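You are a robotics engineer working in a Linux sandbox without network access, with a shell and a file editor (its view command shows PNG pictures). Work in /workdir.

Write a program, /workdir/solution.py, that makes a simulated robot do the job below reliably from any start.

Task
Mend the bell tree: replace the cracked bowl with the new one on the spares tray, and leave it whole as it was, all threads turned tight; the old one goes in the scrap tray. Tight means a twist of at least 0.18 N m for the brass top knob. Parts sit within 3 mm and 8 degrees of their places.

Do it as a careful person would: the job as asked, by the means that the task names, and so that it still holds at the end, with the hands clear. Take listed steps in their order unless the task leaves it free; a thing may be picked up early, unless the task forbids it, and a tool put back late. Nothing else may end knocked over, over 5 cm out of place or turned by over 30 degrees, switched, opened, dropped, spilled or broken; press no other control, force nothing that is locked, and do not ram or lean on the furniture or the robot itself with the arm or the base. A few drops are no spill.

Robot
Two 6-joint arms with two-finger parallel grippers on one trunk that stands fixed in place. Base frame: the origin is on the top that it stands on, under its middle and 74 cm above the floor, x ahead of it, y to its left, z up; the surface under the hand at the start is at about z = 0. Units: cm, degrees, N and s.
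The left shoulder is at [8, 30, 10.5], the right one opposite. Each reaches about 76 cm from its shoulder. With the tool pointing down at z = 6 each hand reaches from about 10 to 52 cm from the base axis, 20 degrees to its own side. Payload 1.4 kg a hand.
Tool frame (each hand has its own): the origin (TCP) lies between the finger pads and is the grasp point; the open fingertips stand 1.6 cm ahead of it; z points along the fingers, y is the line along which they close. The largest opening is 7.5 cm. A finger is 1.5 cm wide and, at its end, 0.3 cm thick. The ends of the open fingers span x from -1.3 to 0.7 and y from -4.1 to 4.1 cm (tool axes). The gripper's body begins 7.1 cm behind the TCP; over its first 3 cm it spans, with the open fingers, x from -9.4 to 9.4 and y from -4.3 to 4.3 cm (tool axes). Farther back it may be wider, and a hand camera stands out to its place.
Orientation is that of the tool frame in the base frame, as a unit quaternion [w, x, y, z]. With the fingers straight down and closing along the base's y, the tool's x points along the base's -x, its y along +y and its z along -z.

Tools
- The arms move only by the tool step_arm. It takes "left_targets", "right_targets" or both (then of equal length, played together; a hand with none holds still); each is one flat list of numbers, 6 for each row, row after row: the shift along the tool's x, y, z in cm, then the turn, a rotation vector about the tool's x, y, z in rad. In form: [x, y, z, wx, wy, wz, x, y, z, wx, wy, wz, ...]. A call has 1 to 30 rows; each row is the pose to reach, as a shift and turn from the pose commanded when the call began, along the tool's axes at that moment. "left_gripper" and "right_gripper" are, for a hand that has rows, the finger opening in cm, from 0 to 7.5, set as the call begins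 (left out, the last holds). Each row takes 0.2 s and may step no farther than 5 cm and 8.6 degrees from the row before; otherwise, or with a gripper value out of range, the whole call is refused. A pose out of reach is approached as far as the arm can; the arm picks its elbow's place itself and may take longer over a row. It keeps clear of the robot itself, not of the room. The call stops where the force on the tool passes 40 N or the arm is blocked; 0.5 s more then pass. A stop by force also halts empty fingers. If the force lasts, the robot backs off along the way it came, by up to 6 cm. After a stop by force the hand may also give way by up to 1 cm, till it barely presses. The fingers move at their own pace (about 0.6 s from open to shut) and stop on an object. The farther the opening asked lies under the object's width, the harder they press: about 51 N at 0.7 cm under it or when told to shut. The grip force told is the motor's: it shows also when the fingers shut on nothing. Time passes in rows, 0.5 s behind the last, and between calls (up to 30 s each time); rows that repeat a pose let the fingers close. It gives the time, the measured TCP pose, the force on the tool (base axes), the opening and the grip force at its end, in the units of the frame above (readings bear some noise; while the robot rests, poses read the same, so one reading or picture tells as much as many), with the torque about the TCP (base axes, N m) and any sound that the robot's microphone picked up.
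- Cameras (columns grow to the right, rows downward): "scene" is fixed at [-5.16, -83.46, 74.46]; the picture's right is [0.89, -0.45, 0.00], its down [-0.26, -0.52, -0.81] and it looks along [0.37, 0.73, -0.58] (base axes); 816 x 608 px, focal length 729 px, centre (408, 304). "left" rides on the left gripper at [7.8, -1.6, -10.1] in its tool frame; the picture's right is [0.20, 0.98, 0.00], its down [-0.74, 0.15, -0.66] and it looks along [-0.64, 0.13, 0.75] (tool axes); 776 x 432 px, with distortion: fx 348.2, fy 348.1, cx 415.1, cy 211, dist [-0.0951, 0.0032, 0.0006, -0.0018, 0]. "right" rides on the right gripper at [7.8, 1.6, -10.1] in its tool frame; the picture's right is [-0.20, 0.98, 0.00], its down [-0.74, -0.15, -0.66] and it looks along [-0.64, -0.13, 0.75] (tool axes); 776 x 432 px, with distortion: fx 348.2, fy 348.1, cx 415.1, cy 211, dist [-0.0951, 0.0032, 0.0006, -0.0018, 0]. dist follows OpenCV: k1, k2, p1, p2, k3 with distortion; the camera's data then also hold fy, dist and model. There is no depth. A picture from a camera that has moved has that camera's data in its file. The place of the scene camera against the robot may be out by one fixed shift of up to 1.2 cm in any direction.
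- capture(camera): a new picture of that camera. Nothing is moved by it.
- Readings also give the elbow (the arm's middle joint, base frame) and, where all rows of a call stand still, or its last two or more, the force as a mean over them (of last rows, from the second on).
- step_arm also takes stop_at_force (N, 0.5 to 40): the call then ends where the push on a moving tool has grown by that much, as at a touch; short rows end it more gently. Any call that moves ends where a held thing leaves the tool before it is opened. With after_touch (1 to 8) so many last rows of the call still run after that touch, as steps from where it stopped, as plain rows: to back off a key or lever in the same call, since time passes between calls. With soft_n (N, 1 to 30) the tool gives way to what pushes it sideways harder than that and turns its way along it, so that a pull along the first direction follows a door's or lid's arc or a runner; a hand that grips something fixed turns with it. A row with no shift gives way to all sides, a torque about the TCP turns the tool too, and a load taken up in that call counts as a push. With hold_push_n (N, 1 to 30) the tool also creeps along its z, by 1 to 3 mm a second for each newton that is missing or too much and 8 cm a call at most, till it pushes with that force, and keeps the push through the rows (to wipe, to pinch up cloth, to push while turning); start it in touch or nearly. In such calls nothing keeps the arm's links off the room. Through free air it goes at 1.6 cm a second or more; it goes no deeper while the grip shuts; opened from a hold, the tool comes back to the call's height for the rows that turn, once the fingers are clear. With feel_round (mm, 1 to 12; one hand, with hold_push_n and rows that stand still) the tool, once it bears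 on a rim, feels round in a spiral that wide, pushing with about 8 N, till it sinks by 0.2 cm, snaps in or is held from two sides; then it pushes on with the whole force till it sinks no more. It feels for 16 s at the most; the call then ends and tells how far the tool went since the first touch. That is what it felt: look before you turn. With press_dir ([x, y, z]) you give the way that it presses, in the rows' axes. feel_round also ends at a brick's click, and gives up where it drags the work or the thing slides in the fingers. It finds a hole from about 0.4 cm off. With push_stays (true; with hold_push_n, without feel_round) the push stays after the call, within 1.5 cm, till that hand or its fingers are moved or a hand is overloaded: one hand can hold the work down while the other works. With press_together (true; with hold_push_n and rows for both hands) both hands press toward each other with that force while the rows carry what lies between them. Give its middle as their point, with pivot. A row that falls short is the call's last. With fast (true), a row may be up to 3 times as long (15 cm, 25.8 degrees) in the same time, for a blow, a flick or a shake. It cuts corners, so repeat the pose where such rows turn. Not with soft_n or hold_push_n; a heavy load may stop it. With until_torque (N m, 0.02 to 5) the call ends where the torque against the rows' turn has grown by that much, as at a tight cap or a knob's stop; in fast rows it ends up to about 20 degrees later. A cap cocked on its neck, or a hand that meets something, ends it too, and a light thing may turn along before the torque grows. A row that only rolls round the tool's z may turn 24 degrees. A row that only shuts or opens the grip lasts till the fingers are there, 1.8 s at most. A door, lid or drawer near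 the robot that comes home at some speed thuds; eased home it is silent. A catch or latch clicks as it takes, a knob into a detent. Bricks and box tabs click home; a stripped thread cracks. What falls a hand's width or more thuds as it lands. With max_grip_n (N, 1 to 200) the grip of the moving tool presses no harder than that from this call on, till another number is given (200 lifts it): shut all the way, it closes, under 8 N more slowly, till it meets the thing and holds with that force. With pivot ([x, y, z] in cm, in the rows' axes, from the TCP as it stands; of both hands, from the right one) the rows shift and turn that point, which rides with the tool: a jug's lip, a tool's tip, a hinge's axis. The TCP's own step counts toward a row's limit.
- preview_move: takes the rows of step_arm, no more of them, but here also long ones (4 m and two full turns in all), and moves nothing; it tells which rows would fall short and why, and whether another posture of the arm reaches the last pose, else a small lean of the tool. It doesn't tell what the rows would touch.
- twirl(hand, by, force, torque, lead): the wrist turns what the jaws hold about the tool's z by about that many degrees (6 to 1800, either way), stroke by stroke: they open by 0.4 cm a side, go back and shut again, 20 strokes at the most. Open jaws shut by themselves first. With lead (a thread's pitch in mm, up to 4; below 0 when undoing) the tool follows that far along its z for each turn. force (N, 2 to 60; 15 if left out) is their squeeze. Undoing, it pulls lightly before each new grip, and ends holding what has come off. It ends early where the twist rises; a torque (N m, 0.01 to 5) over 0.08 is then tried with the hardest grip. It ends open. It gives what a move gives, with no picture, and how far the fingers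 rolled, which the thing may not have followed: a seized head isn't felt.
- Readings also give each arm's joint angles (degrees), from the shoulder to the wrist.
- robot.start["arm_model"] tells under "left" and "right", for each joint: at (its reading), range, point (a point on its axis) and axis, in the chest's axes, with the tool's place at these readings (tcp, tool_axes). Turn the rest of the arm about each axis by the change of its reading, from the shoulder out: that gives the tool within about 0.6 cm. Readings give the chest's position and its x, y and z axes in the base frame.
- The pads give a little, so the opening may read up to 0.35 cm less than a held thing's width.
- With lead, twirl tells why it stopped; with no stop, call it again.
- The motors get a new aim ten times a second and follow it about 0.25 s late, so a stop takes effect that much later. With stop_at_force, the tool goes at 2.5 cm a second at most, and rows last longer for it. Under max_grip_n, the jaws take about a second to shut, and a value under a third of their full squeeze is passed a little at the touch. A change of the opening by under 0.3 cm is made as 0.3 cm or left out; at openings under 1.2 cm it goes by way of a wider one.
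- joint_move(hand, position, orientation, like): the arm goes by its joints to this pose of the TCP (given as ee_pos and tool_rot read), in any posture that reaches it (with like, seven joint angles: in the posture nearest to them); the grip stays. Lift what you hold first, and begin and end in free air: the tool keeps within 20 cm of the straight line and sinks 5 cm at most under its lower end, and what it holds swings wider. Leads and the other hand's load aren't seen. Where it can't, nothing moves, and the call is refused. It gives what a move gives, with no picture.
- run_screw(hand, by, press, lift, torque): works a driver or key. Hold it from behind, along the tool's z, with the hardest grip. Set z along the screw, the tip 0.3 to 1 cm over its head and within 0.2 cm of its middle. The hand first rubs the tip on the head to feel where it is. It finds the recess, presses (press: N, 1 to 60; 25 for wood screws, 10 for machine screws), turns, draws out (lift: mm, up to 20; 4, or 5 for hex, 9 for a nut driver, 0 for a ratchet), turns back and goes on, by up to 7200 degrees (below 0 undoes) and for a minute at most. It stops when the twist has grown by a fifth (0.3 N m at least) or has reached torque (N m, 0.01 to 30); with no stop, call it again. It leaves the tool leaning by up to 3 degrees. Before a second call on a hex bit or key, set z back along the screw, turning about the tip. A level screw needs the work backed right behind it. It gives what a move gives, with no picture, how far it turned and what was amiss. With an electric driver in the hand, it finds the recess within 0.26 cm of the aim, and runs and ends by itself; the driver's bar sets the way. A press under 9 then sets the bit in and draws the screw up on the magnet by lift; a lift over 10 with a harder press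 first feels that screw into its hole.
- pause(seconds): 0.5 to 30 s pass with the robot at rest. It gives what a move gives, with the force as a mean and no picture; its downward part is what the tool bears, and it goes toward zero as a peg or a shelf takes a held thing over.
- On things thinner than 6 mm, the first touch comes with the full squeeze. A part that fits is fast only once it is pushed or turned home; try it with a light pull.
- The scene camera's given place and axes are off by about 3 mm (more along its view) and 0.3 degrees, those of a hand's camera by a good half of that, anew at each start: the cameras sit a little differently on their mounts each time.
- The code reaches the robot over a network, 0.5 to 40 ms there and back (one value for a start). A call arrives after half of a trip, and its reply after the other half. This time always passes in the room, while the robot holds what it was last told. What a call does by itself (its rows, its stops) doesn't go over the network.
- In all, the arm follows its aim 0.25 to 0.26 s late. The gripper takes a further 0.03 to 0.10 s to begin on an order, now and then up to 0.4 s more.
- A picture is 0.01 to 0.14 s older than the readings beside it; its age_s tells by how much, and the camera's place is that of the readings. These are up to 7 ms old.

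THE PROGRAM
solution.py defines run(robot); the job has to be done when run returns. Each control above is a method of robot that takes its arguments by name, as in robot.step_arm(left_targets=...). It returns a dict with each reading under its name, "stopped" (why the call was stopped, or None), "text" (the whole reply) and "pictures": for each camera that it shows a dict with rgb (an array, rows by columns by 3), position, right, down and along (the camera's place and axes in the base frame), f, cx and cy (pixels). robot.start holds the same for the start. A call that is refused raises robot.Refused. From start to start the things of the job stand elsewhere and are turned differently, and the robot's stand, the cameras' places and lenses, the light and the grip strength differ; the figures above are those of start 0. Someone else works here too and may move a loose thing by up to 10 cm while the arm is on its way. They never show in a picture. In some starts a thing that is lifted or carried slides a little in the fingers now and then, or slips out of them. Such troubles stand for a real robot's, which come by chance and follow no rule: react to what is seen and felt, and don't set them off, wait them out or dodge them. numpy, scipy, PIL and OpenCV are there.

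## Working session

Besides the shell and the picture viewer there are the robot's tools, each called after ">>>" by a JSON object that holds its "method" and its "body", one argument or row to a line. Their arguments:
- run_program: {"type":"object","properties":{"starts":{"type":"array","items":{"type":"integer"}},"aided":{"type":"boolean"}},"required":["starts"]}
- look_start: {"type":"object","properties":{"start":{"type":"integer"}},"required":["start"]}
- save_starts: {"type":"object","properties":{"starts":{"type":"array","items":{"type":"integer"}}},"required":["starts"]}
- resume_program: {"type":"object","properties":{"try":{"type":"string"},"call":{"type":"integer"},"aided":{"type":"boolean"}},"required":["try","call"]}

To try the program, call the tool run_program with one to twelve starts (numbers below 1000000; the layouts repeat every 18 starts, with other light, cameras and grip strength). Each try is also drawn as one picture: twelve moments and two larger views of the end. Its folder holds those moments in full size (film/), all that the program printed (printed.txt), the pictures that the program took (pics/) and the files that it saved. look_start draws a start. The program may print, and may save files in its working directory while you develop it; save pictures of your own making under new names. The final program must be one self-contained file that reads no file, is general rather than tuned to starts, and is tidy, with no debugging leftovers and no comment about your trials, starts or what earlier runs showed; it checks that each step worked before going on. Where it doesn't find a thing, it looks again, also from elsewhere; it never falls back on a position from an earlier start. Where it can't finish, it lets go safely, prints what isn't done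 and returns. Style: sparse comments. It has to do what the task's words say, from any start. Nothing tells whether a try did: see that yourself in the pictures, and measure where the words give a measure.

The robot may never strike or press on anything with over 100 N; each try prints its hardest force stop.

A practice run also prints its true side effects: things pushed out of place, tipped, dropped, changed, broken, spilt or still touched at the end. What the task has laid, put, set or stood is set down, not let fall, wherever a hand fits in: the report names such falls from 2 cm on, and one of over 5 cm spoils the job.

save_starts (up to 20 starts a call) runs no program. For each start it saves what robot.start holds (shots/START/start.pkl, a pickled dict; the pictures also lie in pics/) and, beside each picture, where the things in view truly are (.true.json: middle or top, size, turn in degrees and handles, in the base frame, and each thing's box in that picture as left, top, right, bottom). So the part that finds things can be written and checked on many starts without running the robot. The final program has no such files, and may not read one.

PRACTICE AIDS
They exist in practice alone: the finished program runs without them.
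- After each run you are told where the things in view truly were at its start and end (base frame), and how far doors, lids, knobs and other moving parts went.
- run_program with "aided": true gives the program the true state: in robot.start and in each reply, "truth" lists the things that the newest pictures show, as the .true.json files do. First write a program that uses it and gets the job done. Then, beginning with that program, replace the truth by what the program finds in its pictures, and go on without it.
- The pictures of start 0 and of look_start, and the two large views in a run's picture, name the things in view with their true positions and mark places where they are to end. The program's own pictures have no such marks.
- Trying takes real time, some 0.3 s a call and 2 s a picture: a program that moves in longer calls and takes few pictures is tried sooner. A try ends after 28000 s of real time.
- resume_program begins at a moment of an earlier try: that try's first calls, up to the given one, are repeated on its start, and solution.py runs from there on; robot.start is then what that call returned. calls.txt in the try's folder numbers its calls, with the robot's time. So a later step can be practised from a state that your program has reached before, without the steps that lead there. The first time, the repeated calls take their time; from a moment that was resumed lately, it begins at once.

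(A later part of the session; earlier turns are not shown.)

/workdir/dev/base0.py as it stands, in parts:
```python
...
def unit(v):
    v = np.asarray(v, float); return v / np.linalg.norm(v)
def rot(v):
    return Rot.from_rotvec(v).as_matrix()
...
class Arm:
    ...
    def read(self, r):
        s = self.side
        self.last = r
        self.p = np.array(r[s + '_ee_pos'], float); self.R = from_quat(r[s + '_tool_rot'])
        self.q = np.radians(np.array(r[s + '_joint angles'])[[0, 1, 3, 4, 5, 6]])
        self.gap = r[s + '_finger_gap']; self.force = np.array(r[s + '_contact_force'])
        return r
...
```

```bash
cd /workdir/runs/002_start0; ls . pics film | head -80; head -120 printed.txt | cut -c1-260
```

```text
.:
calls.txt
data.pkl
film
film.png
pics
printed.txt
solution.py

film:
00_0s.png
01_7s.png
02_14s.png
03_19s.png
04_24s.png
05_35s.png
06_40s.png
07_50s.png
08_56s.png
09_61s.png
10_69s.png
11_71s.png

pics:
000_left.json
000_left.png
000_right.json
000_right.png
000_scene.json
000_scene.png
003_left.json
003_left.png
005_left.json
005_left.png
009_left.json
009_left.png
013_right.json
013_right.png
014_scene.json
014_scene.png
098_left.json
098_left.png
099_right.json
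099_right.png
101_left.json
101_left.png
102_right.json
102_right.png
103_scene.json
103_scene.png
105_left.json
105_left.png
106_right.json
106_right.png
/workdir/runs/002_start0 ['.link', 'solution.py', 'printed.txt', 'pics'] True
['bell tree stand', 'bowl', 'bowl', 'bowl', 'bowl', 'bowl', 'bowl', 'red collar', 'brass top knob', 'cracked bowl', 'scrap tray', 'bell tree leaflet', 'spares tray', 'scrap tray', 'blue t-shirt']
up left cmd [34. 30. 24.] err [-0.23  0.14 -0.11] rot [-0.03  0.34  0.11] F [-4.7  0.4 -6.2] T [-0.01, -0.13, 0.0] gap 7.49 0.1 q [ -0.3 -11.3  90.3  71.4  89.9  -0.2] t 1.7
time_s: 1.7
left_ee_pos: [33.77, 30.14, 23.89]
left_tool_rot: [0.256, -0.001, 0.967, 0.0]
left_contact_force: [-4.7, 0.4, -6.2]
left_torque: [-0.01, -0.13, 0.0]
left_finger_gap: 7.49
left_finger_force: 0.1
left_joint angles: [-0.3, -11.3, 0.0, 90.3, 71.4, 89.9, -0.2]
left_elbow: [2.82, 30.0, 36.4]
right_ee_pos: [39.56, -29.59, 12.18]
right_tool_rot: [-0.021, -0.001, 1.0, 0.004]
right_contact_force: [0.3, -0.9, 0.6]
right_torque: [-0.02, 0.01, 0.01]
right_finger_gap: 7.49
right_finger_force: 0.1
right_joint angles: [0.5, 26.5, 0.0, 72.9, 82.9, 89.6, 0.4]
right_elbow: [19.79, -29.89, 34.09]
left joints allow a turn about the tool's z of: [120.0, -120.0]
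chest position: [-0.01, -0.01, 10.5]
chest axes: [[1.0, 0.0, 0.0], [0.0, 1.0, 0.0], [0.0, 0.0, 1.0]] ['stopped', 'text', 'time_s', 'left_ee_pos', 'left_tool_rot', 'left_contact_force', 'left_torque', 'left_finger_gap', 'left_finger_force', 'left_joint angles', 'left_elbow', 'right_ee_pos', 'right
spare left cmd [33. 28.  8.] err [0.02 0.15 0.24] rot [-0.14 -0.33  0.13] F [ 6.3 -0.7  2.7] T [0.0, 0.15, 0.1] gap 7.49 0.0 q [  4.7   9.8 103.6  66.3  89.9  -5.1] t 3.4
spare left cmd [27.  25.6  6. ] err [-0.05  0.09 -0.06] rot [-0.19  0.48 -0.1 ] F [6.3 0.5 1.2] T [0.0, 0.09, -0.13] gap 7.49 0.0 q [ 11.2  -0.7 120.5  60.6  89.7   1.1] t 4.6
up left cmd [34. 30. 26.] err [ 0.03 -0.02 -0.15] rot [ 0.39 -0.13 -0.13] F [4.  1.8 4.3] T [-0.04, 0.09, -0.11] gap 7.49 0.0 q [ 0.3 -9.2 83.8 75.4 90.3 -0.1] t 6.9
over left cmd [20.7  9.8 26. ] err [-0.18  0.03 -0.01] rot [0.33 0.32 0.03] F [ 0.1  2.7 -3.7] T [-0.05, 0.05, -0.11] gap 7.49 0.1 q [ 54.3 -14.9  87.5  77.8  90.2   0.5] t 9.2
taken ['stopped', 'text', 'taken', 'truth', 'pictures']
 right cmd [ 32. -30.  20.] err [0.14 0.   0.08] rot [-0.06 -0.02  0.22] F [ 2.   1.2 -2. ] T [0.02, -0.14, -0.1] gap 7.49 0.0 q [  0.  -18.1 104.6  63.4  89.9  -0.2] t 10.8
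 right cmd [16.54 -1.46 19.  ] err [ 0.04 -0.07  0.03] rot [ 0.03 -0.1  -0.52] F [ 1.3 -1.  -0.2] T [-0.08, 0.07, -0.06] gap 7.49 0.0 q [ 69.9 -31.5 127.5  28.9  90.6   0.3] t 13.6
0 [20.8  9.8 26. ] [20.56  9.8  25.99] [-1.7  0.4 -1.8] [ 54.2 -14.9  87.6  77.7  90.1   0.3] 14.4 0.43
0 [20.9  9.8 26. ] [20.6   9.81 25.97] [-0.4  0.  -1. ] [ 54.2 -14.8  87.6  77.7  90.1   0.3] 15.2 0.42
0 [21.   9.8 26. ] [20.76  9.92 25.94] [-1.4  2.5 -3.2] [ 53.8 -14.8  87.6  77.6  90.1   0. ] 15.9 0.43
0 [21.1  9.8 26. ] [20.9   9.98 25.92] [-1.6  0.5 -1.3] [ 53.5 -14.8  87.6  77.6  90.1  -0.2] 16.7 0.46
0 [21.2  9.8 26. ] [21.06  9.91 26.02] [-0.9 -0.3  2.9] [ 53.3 -14.6  87.4  77.4  90.   -0.4] 17.4 0.46
0 [21.3  9.8 26. ] [21.21  9.96 26.01] [-1.1  1.5 -1.9] [ 52.9 -14.4  87.2  77.5  89.9  -0.8] 18.2 0.44
0 [21.2  9.8 26. ] [21.2   9.91 26.03] [-1.   0.   0.4] [ 53.  -14.5  87.2  77.4  89.9  -0.8] 18.9 0.47
0 [21.1  9.8 26. ] [21.15  9.9  26.04] [ 1.7 -0.2  1.2] [ 53.1 -14.5  87.2  77.4  90.   -0.7] 19.7 0.6
0 [21.   9.8 26. ] [21.12  9.9  26.04] [ 1.3 -0.5  2.8] [ 53.2 -14.5  87.3  77.4  90.   -0.7] 20.4 0.43
0 [20.9  9.8 26. ] [20.97  9.95 25.92] [ 2.2 -1.   1.1] [ 53.4 -14.8  87.8  77.3  90.   -0.6] 21.1 0.43
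0 [20.8  9.8 26. ] [20.79  9.86 25.87] [ 1.6 -0.7  2.7] [ 53.8 -14.9  87.9  77.3  90.   -0.2] 21.9 0.44
0 [20.7  9.8 26. ] [20.67  9.8  25.88] [ 0.3 -0.3  1. ] [ 54.  -14.9  87.9  77.3  90.1   0. ] 22.6 0.44
0 [20.6  9.8 26. ] [20.62  9.78 25.91] [1.5 0.  1.7] [ 54.2 -15.   87.8  77.3  90.1   0.1] 23.4 0.43
0 [20.5  9.8 26. ] [20.5   9.74 26.01] [ 1.4 -1.   1.1] [ 54.5 -15.2  87.8  77.3  90.2   0.4] 24.1 0.44
0 [20.4  9.8 26. ] [20.51  9.74 26.01] [ 1.4 -0.1  1.7] [ 54.5 -15.2  87.8  77.3  90.2   0.4] 24.9 0.58
0 [20.3  9.8 26. ] [20.36  9.69 26.02] [ 0.8 -0.8  2.1] [ 54.9 -15.3  87.9  77.3  90.4   0.7] 25.6 0.42
0 [20.2  9.8 26. ] [20.3   9.71 26.05] [ 0.6 -0.6  2.4] [ 55.  -15.4  87.9  77.3  90.4   0.8] 26.4 0.42
0 [20.1  9.8 26. ] [20.19  9.63 26.06] [ 0.6 -2.  -0.1] [ 55.3 -15.4  87.9  77.3  90.6   1.1] 27.1 0.41
0 [20.2  9.8 26. ] [20.23  9.66 26.06] [-0.1 -1.   1.4] [ 55.2 -15.4  87.9  77.3  90.5   1.1] 27.9 0.41
0 [20.3  9.8 26. ] [20.3   9.69 26.07] [ 0.2 -1.5  0.4] [ 55.  -15.4  87.9  77.3  90.5   0.9] 28.6 0.44
0 [20.4  9.8 26. ] [20.3   9.69 26.07] [-0.5 -0.3 -0.3] [ 55.  -15.4  87.9  77.3  90.5   1. ] 29.4 0.43
0 [20.5  9.8 26. ] [20.43  9.8  26.04] [-1.1  0.2 -0.7] [ 54.7 -15.4  87.9  77.3  90.5   0.7] 30.1 0.55
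0 [20.6  9.8 26. ] [20.5   9.83 26.04] [-0.7  1.  -1.4] [ 54.5 -15.4  87.9  77.3  90.4   0.6] 30.9 0.43
0 [20.7  9.8 26. ] [20.59  9.9  26.04] [-1.5  0.  -1.2] [ 54.2 -15.4  88.   77.3  90.4   0.4] 31.6 0.42
1 [20.7  9.9 26. ] [20.71 10.01 26.03] [-1.1  0.2 -1.5] [ 53.8 -15.4  88.   77.3  90.3   0.1] 32.4 0.42
1 [20.7 10.  26. ] [20.71 10.03 26.03] [ 0.2 -1.   0.4] [ 53.9 -15.4  88.   77.3  90.3   0. ] 33.1 0.44
1 [20.7 10.1 26. ] [20.73 10.11 25.95] [ 0.3 -1.4  1.9] [ 53.7 -15.5  88.2  77.3  90.3  -0.1] 33.9 0.44
1 [20.7 10.2 26. ] [20.8  10.2  25.95] [-0.3 -1.6  0.9] [ 53.4 -15.6  88.2  77.3  90.2  -0.3] 34.6 0.43
1 [20.7 10.3 26. ] [20.81 10.25 26.01] [-0.1 -0.9 -0.4] [ 53.3 -15.7  88.2  77.3  90.1  -0.4] 35.3 0.59
1 [20.7 10.4 26. ] [20.83 10.34 26.06] [ 0.1 -2.6 -0.8] [ 53.1 -15.8  88.2  77.4  90.   -0.6] 36.1 0.43
1 [20.7 10.3 26. ] [20.77 10.3  25.96] [-1.3  2.7 -6.1] [ 53.3 -15.8  88.4  77.3  90.2  -0.5] 36.8 0.44
1 [20.7 10.2 26. ] [20.76 10.3  25.96] [ 0.6 -0.8  0.4] [ 53.3 -15.8  88.4  77.3  90.1  -0.5] 37.6 0.42
1 [20.7 10.1 26. ] [20.76 10.29 25.95] [-0.7  0.8 -0.8] [ 53.3 -15.8  88.4  77.3  90.1  -0.5] 38.3 0.44
1 [20.7 10.  26. ] [20.72 10.25 25.94] [-0.4  1.3 -0.5] [ 53.4 -15.8  88.4  77.3  90.1  -0.4] 39.1 0.46
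1 [20.7  9.9 26. ] [20.67 10.1  25.86] [ 0.1  0.3 -1.6] [ 53.7 -15.5  88.4  77.3  90.2  -0.2] 39.8 0.46
1 [20.7  9.8 26. ] [20.63 10.05 25.86] [-0.1  1.4 -1.6] [ 53.9 -15.5  88.3  77.3  90.2  -0.1] 40.6 0.58
1 [20.7  9.7 26. ] [20.66  9.97 25.83] [ 0.3  1.6 -1.6] [ 53.9 -15.2  88.2  77.3  90.2  -0.1] 41.3 0.45
1 [20.7  9.6 26. ] [20.6   9.81 25.78] [-0.3  1.1 -1.7] [ 54.3 -15.   88.2  77.3  90.2   0.2] 42.1 0.45
1 [20.7  9.5 26. ] [20.59  9.69 25.85] [-1.2  4.  -7.1] [ 54.4 -14.9  87.9  77.2  90.2   0.3] 42.8 0.44
1 [20.7  9.4 26. ] [20.56  9.52 25.87] [-0.9  0.5 -1.5] [ 54.7 -14.6  87.7  77.2  90.3   0.5] 43.6 0.45
1 [20.7  9.3 26. ] [20.55  9.5  25.87] [-0.2  0.6 -1.3] [ 54.7 -14.6  87.7  77.2  90.3   0.6] 44.3 0.46
1 [20.7  9.2 26. ] [20.51  9.41 25.84] [-0.4  0.9 -1.3] [ 55.  -14.4  87.6  77.2  90.4   0.8] 45.0 0.46
1 [20.7  9.3 26. ] [20.52  9.43 25.84] [-0.2 -0.6  0.8] [ 54.9 -14.4  87.6  77.2  90.3   0.7] 45.8 0.6
1 [20.7  9.4 26. ] [20.52  9.41 25.86] [ 2.2 -1.8  5.7] [ 55.  -14.5  87.6  77.1  90.5   0.8] 46.5 0.47
1 [20.7  9.5 26. ] [20.6   9.44 25.84] [ 0.9 -1.3  0.7] [ 54.7 -14.5  87.6  77.2  90.3   0.7] 47.3 0.45
1 [20.7  9.6 26. ] [20.57  9.46 25.89] [-0.7 -1.1  0.9] [ 54.7 -14.6  87.6  77.2  90.4   0.7] 48.0 0.47
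1 [20.7  9.7 26. ] [20.64  9.62 25.91] [ 1.2 -2.3  2.8] [ 54.5 -14.8  87.8  77.2  90.3   0.5] 48.8 0.48
1 [20.7  9.8 26. ] [20.69  9.75 25.86] [ 1.2 -2.4  1.4] [ 54.2 -14.9  88.   77.2  90.3   0.3] 49.5 0.47
2 [20.7  9.8 26.1] [20.67  9.74 25.86] [ 0.  -0.7  0. ] [ 54.3 -14.9  87.9  77.2  90.3   0.4] 50.3 0.46
2 [20.7  9.8 26.2] [20.69  9.74 25.93] [-1.   1.6 -3.7] [ 54.2 -14.9  87.8  77.2  90.4   0.3] 51.0 0.62
2 [20.7  9.8 26.3] [20.68  9.78 26.11] [-1.4 -1.9 -0.1] [ 54.1 -14.9  87.4  77.5  90.2   0.2] 51.8 0.47
2 [20.7  9.8 26.4] [20.63  9.78 26.22] [ 0.2  0.7 -1.4] [ 54.3 -14.9  87.1  77.7  90.3   0.3] 52.5 0.46
2 [20.7  9.8 26.5] [20.67  9.75 26.39] [ 0.1  1.1 -2. ] [ 54.3 -14.7  86.6  77.9  90.3   0.3] 53.3 0.48
2 [20.7  9.8 26.6] [20.68  9.8  26.51] [-1.4  2.1 -6. ] [ 54.2 -14.7  86.2  78.2  90.3   0.2] 54.0 0.47
2 [20.7  9.8 26.5] [20.68  9.8  26.51] [-1.4  0.9 -1.3] [ 54.2 -14.7  86.3  78.2  90.3   0.2] 54.8 0.44
2 [20.7  9.8 26.4] [20.63  9.83 26.43] [ 2.2 -4.4  5.1] [ 54.2 -14.8  86.5  78.2  90.3   0.2] 55.5 0.46
2 [20.7  9.8 26.3] [20.62  9.85 26.26] [ 2.9 -2.4  6.4] [ 54.3 -14.7  86.8  78.1  90.4   0.2] 56.3 0.59
2 [20.7  9.8 26.2] [20.63  9.9  26.14] [ 0.7 -1.   1.9] [ 54.1 -14.8  87.1  78.   90.3   0.2] 57.0 0.46
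2 [20.7  9.8 26.1] [20.67  9.87 25.99] [ 0.3 -1.2  2.8] [ 54.1 -14.8  87.5  77.7  90.3   0.2] 57.8 0.46
2 [20.7  9.8 26. ] [20.63  9.9  25.94] [-0.3 -1.2  2.8] [ 54.1 -15.   87.8  77.6  90.3   0.2] 58.5 0.45
2 [20.7  9.8 25.9] [20.61  9.9  25.86] [ 3.7 -4.4  6.3] [ 54.2 -15.1  88.1  77.3  90.4   0.2] 59.2 0.46
2 [20.7  9.8 25.8] [20.64  9.92 25.84] [ 0.  -1.4  1.6] [ 54.1 -15.1  88.1  77.4  90.3   0.2] 60.0 0.44
2 [20.7  9.8 25.7] [20.65  9.92 25.66] [ 1.  -0.8  2.7] [ 54.1 -15.4  88.8  76.9  90.3   0.2] 60.7 0.45
2 [20.7  9.8 25.6] [20.72  9.87 25.5 ] [-0.4 -1.4  1.8] [ 54.  -15.4  89.2  76.5  90.3   0.1] 61.5 0.61
2 [20.7  9.8 25.5] [20.68  9.87 25.4 ] [ 2.7 -1.7  4.2] [ 54.1 -15.5  89.4  76.4  90.3   0.2] 62.2 0.44
2 [20.7  9.8 25.4] [20.65  9.86 25.34] [ 1.1 -0.4  3.3] [ 54.2 -15.6  89.7  76.2  90.4   0.2] 63.0 0.49
2 [20.7  9.8 25.5] [20.66  9.82 25.36] [-0.7 -0.2  0. ] [ 54.2 -15.6  89.7  76.1  90.4   0.2] 63.7 0.45
2 [20.7  9.8 25.6] [20.69  9.82 25.42] [ 0.1  0.7 -1.1] [ 54.1 -15.6  89.6  76.2  90.3   0.2] 64.5 0.46
2 [20.7  9.8 25.7] [20.68  9.82 25.62] [-0.7  0.7 -1.5] [ 54.1 -15.6  89.1  76.3  90.3   0.2] 65.2 0.46
2 [20.7  9.8 25.8] [20.66  9.77 25.8 ] [ 3.5 -0.7  4.5] [ 54.3 -15.5  88.7  76.5  90.5   0.3] 66.0 0.44
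2 [20.7  9.8 25.9] [20.74  9.79 25.88] [ 0.9 -3.3  5.1] [ 54.  -15.3  88.4  76.7  90.3   0.2] 66.7 0.56
2 [20.7  9.8 26. ] [20.69  9.8  25.91] [-0.6  1.3 -1.7] [ 54.2 -15.3  88.2  76.9  90.3   0.2] 67.5 0.42
over left cmd [20.7  9.8 23.5] err [ 0.03  0.07 -0.01] rot [ 0.26 -0.01  0.2 ] F [ 1.4 -4.7  5.8] T [0.12, 0.1, 0.13] gap 7.49 0.0 q [ 54.  -17.5  95.8  71.9  90.3   0.1] t 68.2
over left cmd [20.7  9.8 20.3] err [-0.06  0.13  0.02] rot [ 0.26 -0.01  0.2 ] F [ 1.5 -1.8  4. ] T [0.11, 0.04, 0.04] gap 7.49 0.1 q [ 54.1 -20.3 105.4  65.1  90.4   0.3] t 69.2
 left cmd [20.7  9.8 20.3] err [-0.1   0.11  0.01] rot [0.23 0.   0.3 ] F [ 0. -1.  0.] T [0.05, 0.0, -0.04] gap 4.5 0.1 q [ 54.1 -20.3 105.3  65.2  90.3   0.3] t 70.8
```

```bash
cd /workdir/dev && cat > mont.py <<'EOF'
import sys
from PIL import Image
def mont(files,out,cols=2,scale=1.0,crop=None):
    ims=[Image.open(f).convert('RGB') if isinstance(f,str) else Image.fromarray(f) for f in files]
    if crop: ims=[i.crop(crop) for i in ims]
    ims=[i.resize((int(i.width*scale),int(i.height*scale)),Image.LANCZOS) for i in ims]
    w=max(i.width for i in ims);h=max(i.height for i in ims)
    W=Image.new('RGB',(w*cols,h*((len(ims)+cols-1)//cols)))
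    for k,i in enumerate(ims): W.paste(i,(k%cols*w,k//cols*h))
    W.save(out)
EOF
python3 -c "
from mont import *
d='../runs/002_start0/pics/'
mont([d+x+'.png' for x in ['005_left','009_left','013_right','098_left','105_left','106_right']],'../pics/z.png')
import pickle
D=pickle.load(open('../runs/002_start0/data.pkl','rb'))
print([t for t in D['shots'][-1]['r']['truth'] if 'spacer' in t['name']])
"
```

```text
[{'name': 'wooden spacer', 'centre': [20.7, 9.8, 14.1], 'size': [1.5, 1.5, 2.2], 'yaw': -85.0, 'tilt': 0, 'foot_top_z': [13.0, 15.2]}, {'name': 'wooden spacer', 'centre': [20.7, 9.8, 16.6], 'size': [1.5, 1.5, 2.2], 'yaw': -85.0, 'tilt': 0, 'foot_top_z': [15.5, 17.7]}]
```

View /workdir/pics/z.png

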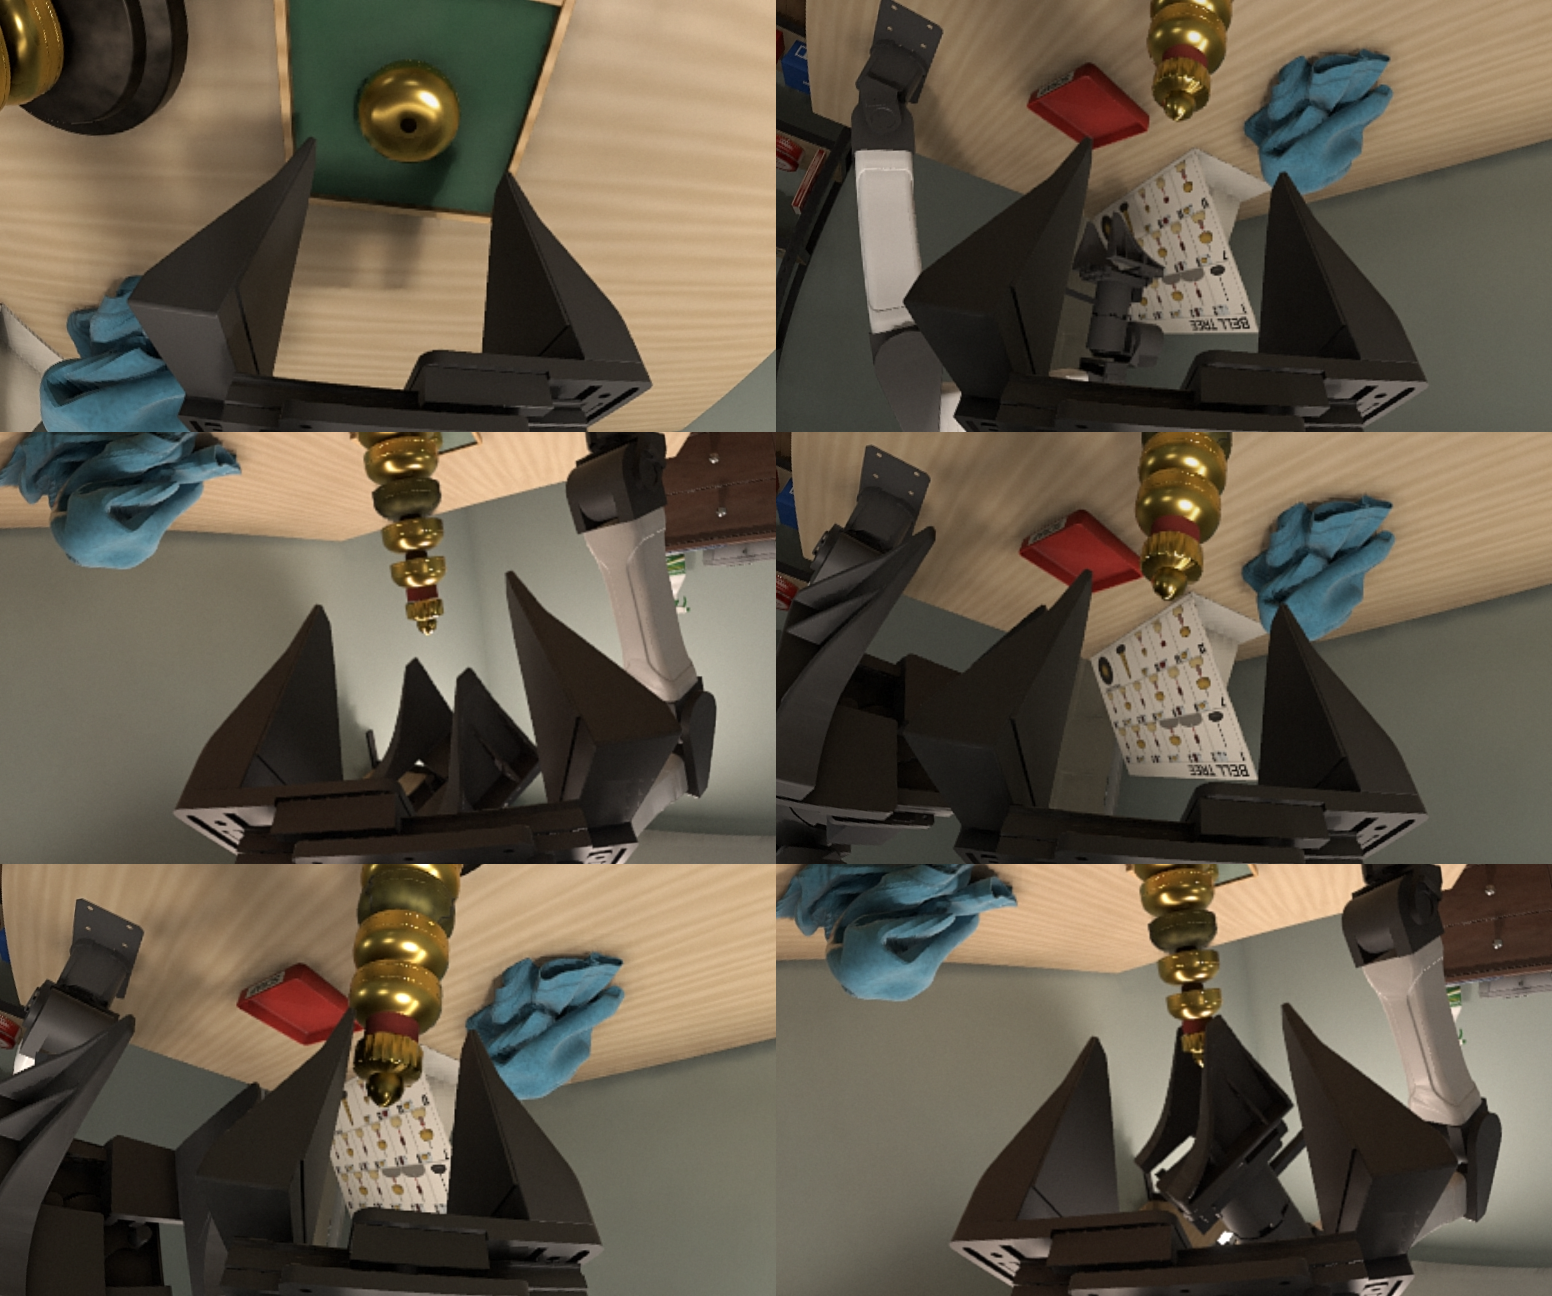

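```bash
cd /workdir/dev && python3 -c "
from PIL import Image
d='../runs/002_start0/pics/'
a=Image.open(d+'013_right.png').crop((350,0,470,215)).resize((600,1075),Image.BICUBIC).rotate(180)
b=Image.open(d+'105_left.png').crop((310,0,500,260)).resize((760,1040),Image.BICUBIC).rotate(180)
c=Image.open(d+'005_left.png').crop((350,50,470,170)).resize((480,480),Image.BICUBIC).rotate(180)
W=Image.new('RGB',(1840,1075));W.paste(a,(0,0));W.paste(b,(600,0));W.paste(c,(1360,0));W.save('../pics/z.png')
"
```

```text
(no output)
```

View /workdir/pics/z.png

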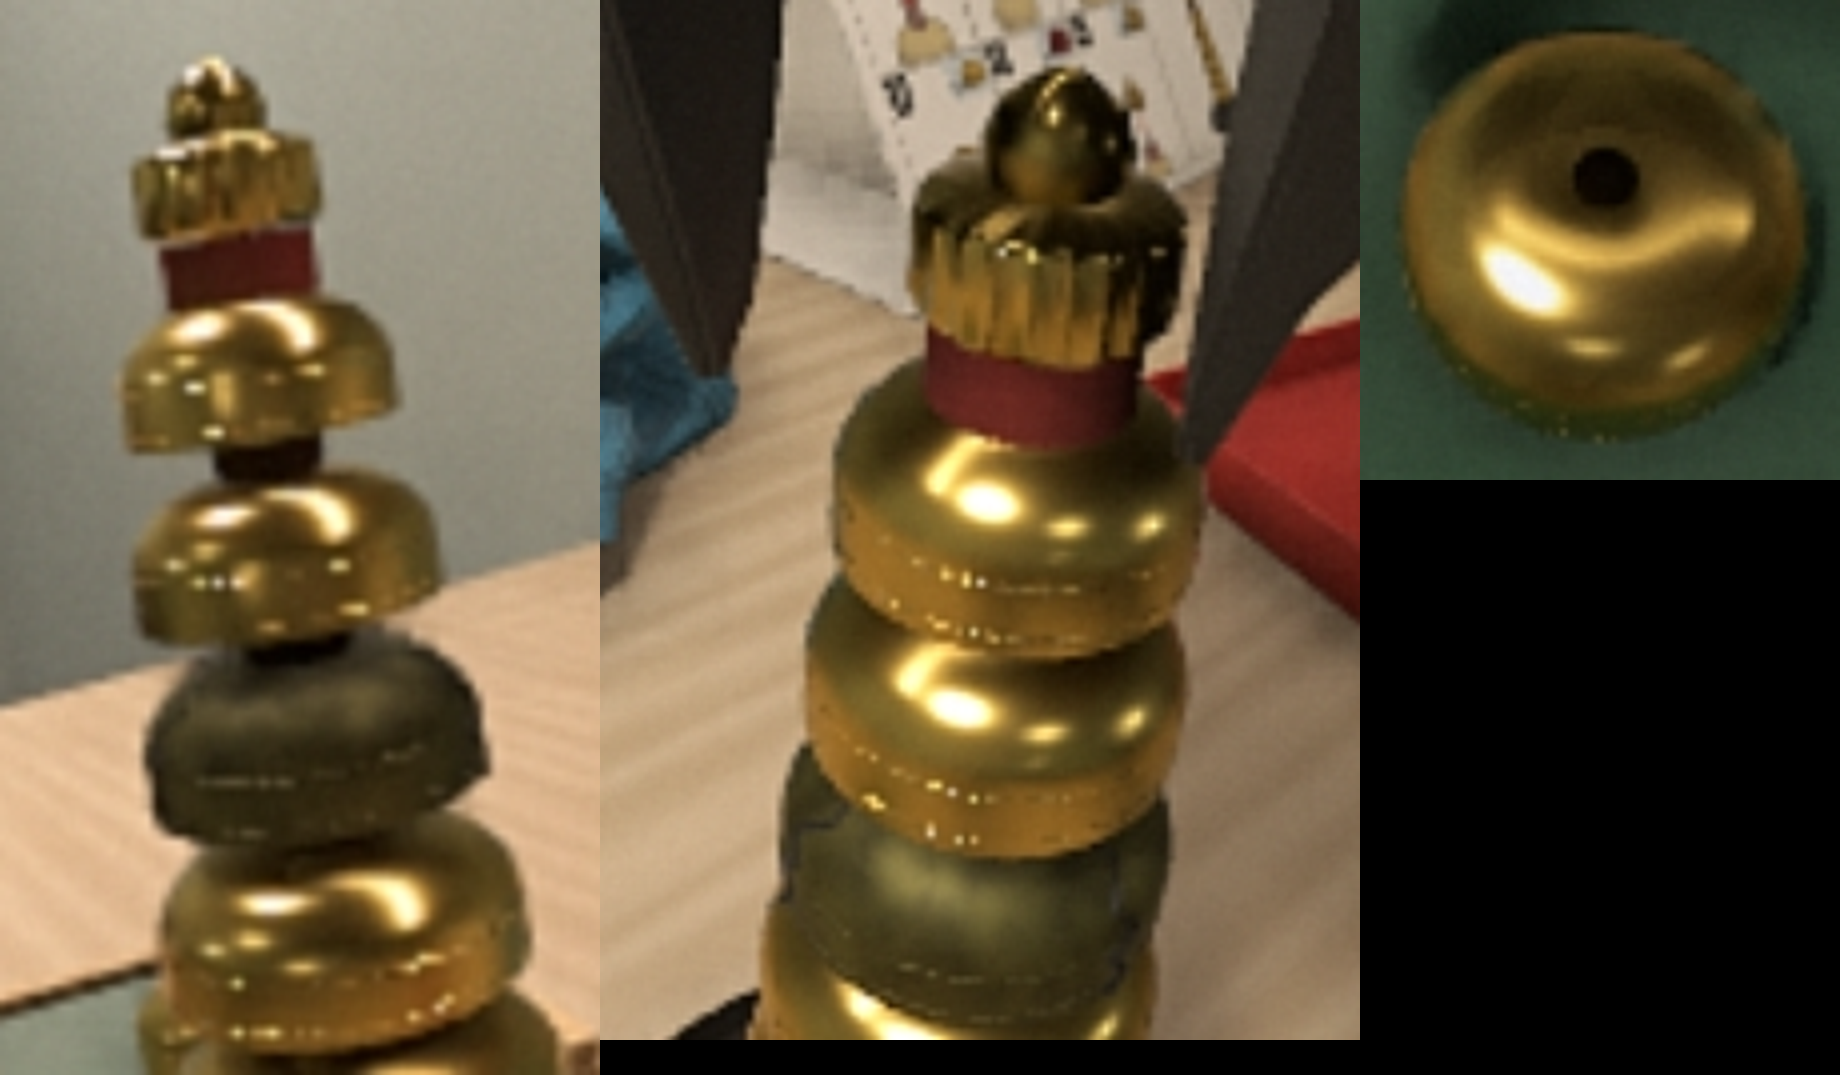

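```bash
cd /workdir/dev && cat > vis0.py <<'EOF'
UP = np.array([0.0, 0.0, 1.0])

class View:
    def __init__(self, pic):
        self.rgb = pic['rgb']
        self.h, self.w = self.rgb.shape[:2]
        self.C = np.array(pic['position'], float)
        u, _, vt = np.linalg.svd(np.array([pic['right'], pic['down'], pic['along']], float))
        self.R = u @ vt
        self.f = np.array([pic['f'], pic.get('fy', pic['f'])], float)
        self.c = np.array([pic['cx'], pic['cy']], float)
        self.dist = np.array(pic.get('dist', np.zeros(5)), float)
        r, g, b = cv2.split(self.rgb.astype(np.float32))
        self.tone = cv2.merge([(r + g + b) / 3, r - g, (r + g) / 2 - b])
        self.hidden = np.zeros((self.h, self.w), np.uint8)

    def ideal(self, P):
        q = (np.asarray(P, float) - self.C) @ self.R.T
        return q[..., :2] / np.maximum(q[..., 2:], 0.5)

    def project(self, P):
        n = self.ideal(P)
        k1, k2, p1, p2, k3 = self.dist
        x, y = n[..., 0], n[..., 1]
        r2 = np.minimum(x * x + y * y, 3.2)
        k = 1 + r2 * (k1 + r2 * (k2 + r2 * k3))
        d = np.stack([x * k + 2 * p1 * x * y + p2 * (r2 + 2 * x * x), y * k + p1 * (r2 + 2 * y * y) + 2 * p2 * x * y], -1)
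        return d * self.f + self.c

    def ray(self, uv):
        K = np.array([[self.f[0], 0, self.c[0]], [0, self.f[1], self.c[1]], [0, 0, 1]])
        uv = np.asarray(uv, float)
        n = cv2.undistortPointsIter(uv.reshape(-1, 1, 2), K, self.dist, None, None, (cv2.TERM_CRITERIA_COUNT, 30, 0)).reshape(-1, 2)
        d = np.c_[n, np.ones(len(n))] @ self.R
        return (d / np.linalg.norm(d, axis=1, keepdims=True)).reshape(uv.shape[:-1] + (3,))

    def on_plane(self, uv, z):
        d = self.ray(uv)
        return self.C + d * (z - self.C[2]) / d[..., 2:]

    def sees(self, uv, margin=3):
        ok = (uv[:, 0] > margin) & (uv[:, 0] < self.w - 1 - margin) & (uv[:, 1] > margin) & (uv[:, 1] < self.h - 1 - margin)
        ij = np.rint(uv[ok]).astype(int)
        ok[ok] = self.hidden[ij[:, 1], ij[:, 0]] == 0
        return ok

def sample(img, uv):
    flat = uv.reshape(len(uv), -1, 2).astype(np.float32)
    out = cv2.remap(img, flat, None, cv2.INTER_CUBIC, borderMode=cv2.BORDER_REPLICATE)
    return out.reshape(uv.shape[:-1] + img.shape[2:])

def across(axis):
    a = unit(np.cross([0, 1, 0] if abs(axis[1]) < 0.9 else [1, 0, 0], axis))
    return a, np.cross(axis, a)

RING = np.linspace(0, 2 * np.pi, 90, endpoint=False)

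def outline(view, pieces, p, axis, spacing=2.5):
    """Visible contour of coaxial convex pieces: points in space, picture normals, piece numbers."""
    a, b = across(axis)
    ring = np.outer(np.cos(RING), a) + np.outer(np.sin(RING), b)
    eye = (view.C - p) @ axis
    order = np.argsort([max(pc[:, 1].min() - eye, eye - pc[:, 1].max()) for pc in pieces], kind='stable')
    cover = np.zeros((view.h, view.w), np.uint8)
    points, normals, owner = [np.zeros((0, 3))], [np.zeros((0, 2))], [np.zeros(0, int)]
    for k in order:
        pc = pieces[k]
        P = (p + pc[:, 0, None, None] * ring + pc[:, 1, None, None] * axis).reshape(-1, 3)
        hull = cv2.convexHull((view.ideal(P) * 1000).astype(np.float32), returnPoints=False)[:, 0]
        P = P[np.r_[hull, hull[0]]]
        s = np.r_[0, np.cumsum(np.linalg.norm(np.diff(view.project(P), axis=0), axis=1))]
        if not 4 * spacing < s[-1] < 5000:
            continue
        t = np.arange(0, s[-1], spacing)
        Q = np.stack([np.interp(t, s, P[:, i]) for i in range(3)], 1)
        uv = view.project(Q)
        d = np.roll(uv, -1, 0) - np.roll(uv, 1, 0)
        n = np.c_[d[:, 1], -d[:, 0]] / (np.linalg.norm(d, axis=1, keepdims=True) + 1e-9)
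        ok = view.sees(uv)
        ij = np.rint(uv[ok]).astype(int)
        ok[ok] = cover[ij[:, 1], ij[:, 0]] == 0
        points.append(Q[ok]); normals.append(n[ok]); owner.append(np.full(ok.sum(), k))
        poly = [np.rint(uv).astype(np.int32)]
        cv2.fillPoly(cover, poly, 1); cv2.polylines(cover, poly, True, 1, 2)
    return np.vstack(points), np.vstack(normals), np.concatenate(owner)

def edges_along(view, uv, n, reach):
    """Offsets and strengths of the colour steps along each normal."""
    s = np.arange(-reach - 1, reach + 1.01, 0.5)
    t = np.c_[-n[:, 1], n[:, 0]]
    at = uv[:, None, None] + s[None, :, None, None] * n[:, None, None] + np.array([-1, 0, 1.0])[None, None, :, None] * t[:, None, None]
    line = sample(view.tone, at).mean(2)
    g = np.linalg.norm(line[:, 2:] - line[:, :-2], axis=2)
    lo, mid, hi = g[:, :-2], g[:, 1:-1], g[:, 2:]
    peak = (mid >= lo) & (mid > hi)
    offset = s[2:-2] + 0.25 * (lo - hi) / np.minimum(lo - 2 * mid + hi, -1e-6) * peak
    floor = 2.5 + 0.05 * line[:, 2:-2, 0]
    return offset, peak * mid ** 2 / (mid ** 2 + floor ** 2) * np.minimum(mid / floor, 4) ** 0.5 / 2

def refine(view, pieces, p, axis, spread=(1, 1, 1, 0.1), widths=(3, 2, 1.2, 0.8, 0.6), prior=None):
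    p0, axis0 = prior or (p, axis)
    a, b = across(axis0)
    W0 = np.diag(1 / np.array([*spread, spread[3]]) ** 2)
    for width in widths:
        Q, n, owner = outline(view, pieces, p, axis)
        if len(Q) < 12:
            return None
        uv = view.project(Q)
        offset, strength = edges_along(view, uv, n, np.ceil(2.5 * width + 1))
        moves = [np.broadcast_to(e, Q.shape) for e in np.eye(3)] + [np.cross(a, Q - p), np.cross(b, Q - p)]
        J = np.stack([((view.project(Q + 1e-3 * m) - uv) * n).sum(1) / 1e-3 for m in moves], 1)
        lean = np.cross(axis0, axis)
        away = np.r_[p - p0, lean @ a, lean @ b]
        x = np.zeros(5)
        for _ in range(5):
            e = offset - (J @ x)[:, None]
            like = strength * np.exp(-0.5 * (e / width) ** 2)
            total = like.sum(1)
            aim = (like ** 2 * offset).sum(1) / ((like ** 2).sum(1) + 1e-12)
            w = total / (total + 0.15) / width ** 2 / 2
            H = J.T @ (J * w[:, None])
            x = np.linalg.solve(H + W0, J.T @ (w * aim) - W0 @ away)
        p, axis = p + x[:3], unit(rot(x[3] * a + x[4] * b) @ axis)
    return dict(p=p, axis=axis, score=float(np.mean(total / (total + 0.15))), H=H, cov=np.linalg.inv(H + W0), res=aim - J @ x, w=total / (total + 0.15), Q=Q, n=n, owner=owner, J=J)
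EOF
cat > tools.py <<'EOF'
from mont import mont
def draw(view, pieces, p, axis, box=None, k=4, img=None, pad=25):
    Q,n,o=outline(view,pieces,p,axis)
    uv=view.project(Q)
    if box is None:
        box=(max(0,int(uv[:,0].min()-pad)),max(0,int(uv[:,1].min()-pad)),min(view.w,int(uv[:,0].max()+pad)),min(view.h,int(uv[:,1].max()+pad)))
    im=cv2.resize(view.rgb[box[1]:box[3],box[0]:box[2]],None,fx=k,fy=k,interpolation=cv2.INTER_CUBIC)
    for u in uv:
        cv2.circle(im,tuple(np.rint(((u-box[:2])+0.5)*k-0.5).astype(int)),1,(0,255,255),-1)
    return im
EOF
cat > t2.py <<'EOF'
exec(open('base0.py').read());exec(open('vis0.py').read());exec(open('tools.py').read())
D=pickle.load(open('../runs/002_start0/data.pkl','rb'))
def bowl(R,z0=0):
    t=np.linspace(0,np.pi/2,9)
    return np.array([(R,0)]+[(0.8+(R-0.8)*np.cos(a),0.8+np.sin(a)) for a in t])+[0,z0]
def cyl(r,z0,z1): return np.array([(r,z0),(r,z1)],float)
tree=[bowl(3-0.2*i,3.72+2.485*i) for i in range(6)]+[cyl(1.05,17.95,18.85),np.array([(1.27,18.9),(1.27,19.95),(1.1,20.15)]),np.array([(0.45,20.2),(0.62,20.45),(0.64,20.7),(0.5,21.05),(0.2,21.35),(0.02,21.42)])]
tree=[t-[0,18] for t in tree]
ims=[]
for s in D['shots']:
    cam=s['cam'];v=View(s['r']['pictures'][cam])
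    if cam=='scene' or s is D['shots'][0] or s is D['shots'][1]: continue
    best=None
    for dx in np.arange(-1.6,1.7,0.4):
        for dz in np.arange(-1.2,1.3,0.4):
            p=np.array([20.7,9.8,18])+v.R[0]*dx+[0,0,dz]
            f=refine(v,tree,p,UP,widths=(5,3,2,1))
            if f and (best is None or f['score']>best['score']): best=f
    f=refine(v,tree,best['p'],best['axis'])
    print(cam,(f['p']-[20.7,9.8,18]).round(2),np.degrees(f['axis'][:2]).round(1),round(f['score'],2),np.sqrt(np.diag(f['cov'])).round(3))
    ims.append(draw(v,tree,f['p'],f['axis'])[::-1,::-1])
mont([ims[i] for i in (1,2,6)],'../pics/z.png',3)
EOF
time python3 t2.py
```

```text
left [-0.01 -1.86  0.48] [0.4 2.1] 0.66 [0.019 0.022 0.031 0.005 0.004]
right [ 0.92 -0.21 -1.15] [2.4 2.6] 0.68 [0.017 0.03  0.009 0.004 0.002]
left [-0.03 -1.78  0.5 ] [-0.1  2.1] 0.66 [0.015 0.019 0.021 0.003 0.003]
right [ 0.95 -0.21 -1.17] [2.2 2.5] 0.68 [0.017 0.031 0.009 0.004 0.002]
left [-0.19 -1.67  0.52] [-0.7  2. ] 0.64 [0.012 0.015 0.012 0.002 0.002]
right [ 0.99 -0.2  -1.18] [2.5 2.4] 0.68 [0.017 0.031 0.009 0.004 0.002]
left [-0.26 -1.62  0.57] [-1.   2.1] 0.63 [0.012 0.015 0.012 0.002 0.002]
right [ 0.98 -0.21 -1.18] [2.4 2.4] 0.63 [0.018 0.032 0.01  0.004 0.002]
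real	0m12.974s
user	0m12.912s
sys	0m0.152s
```

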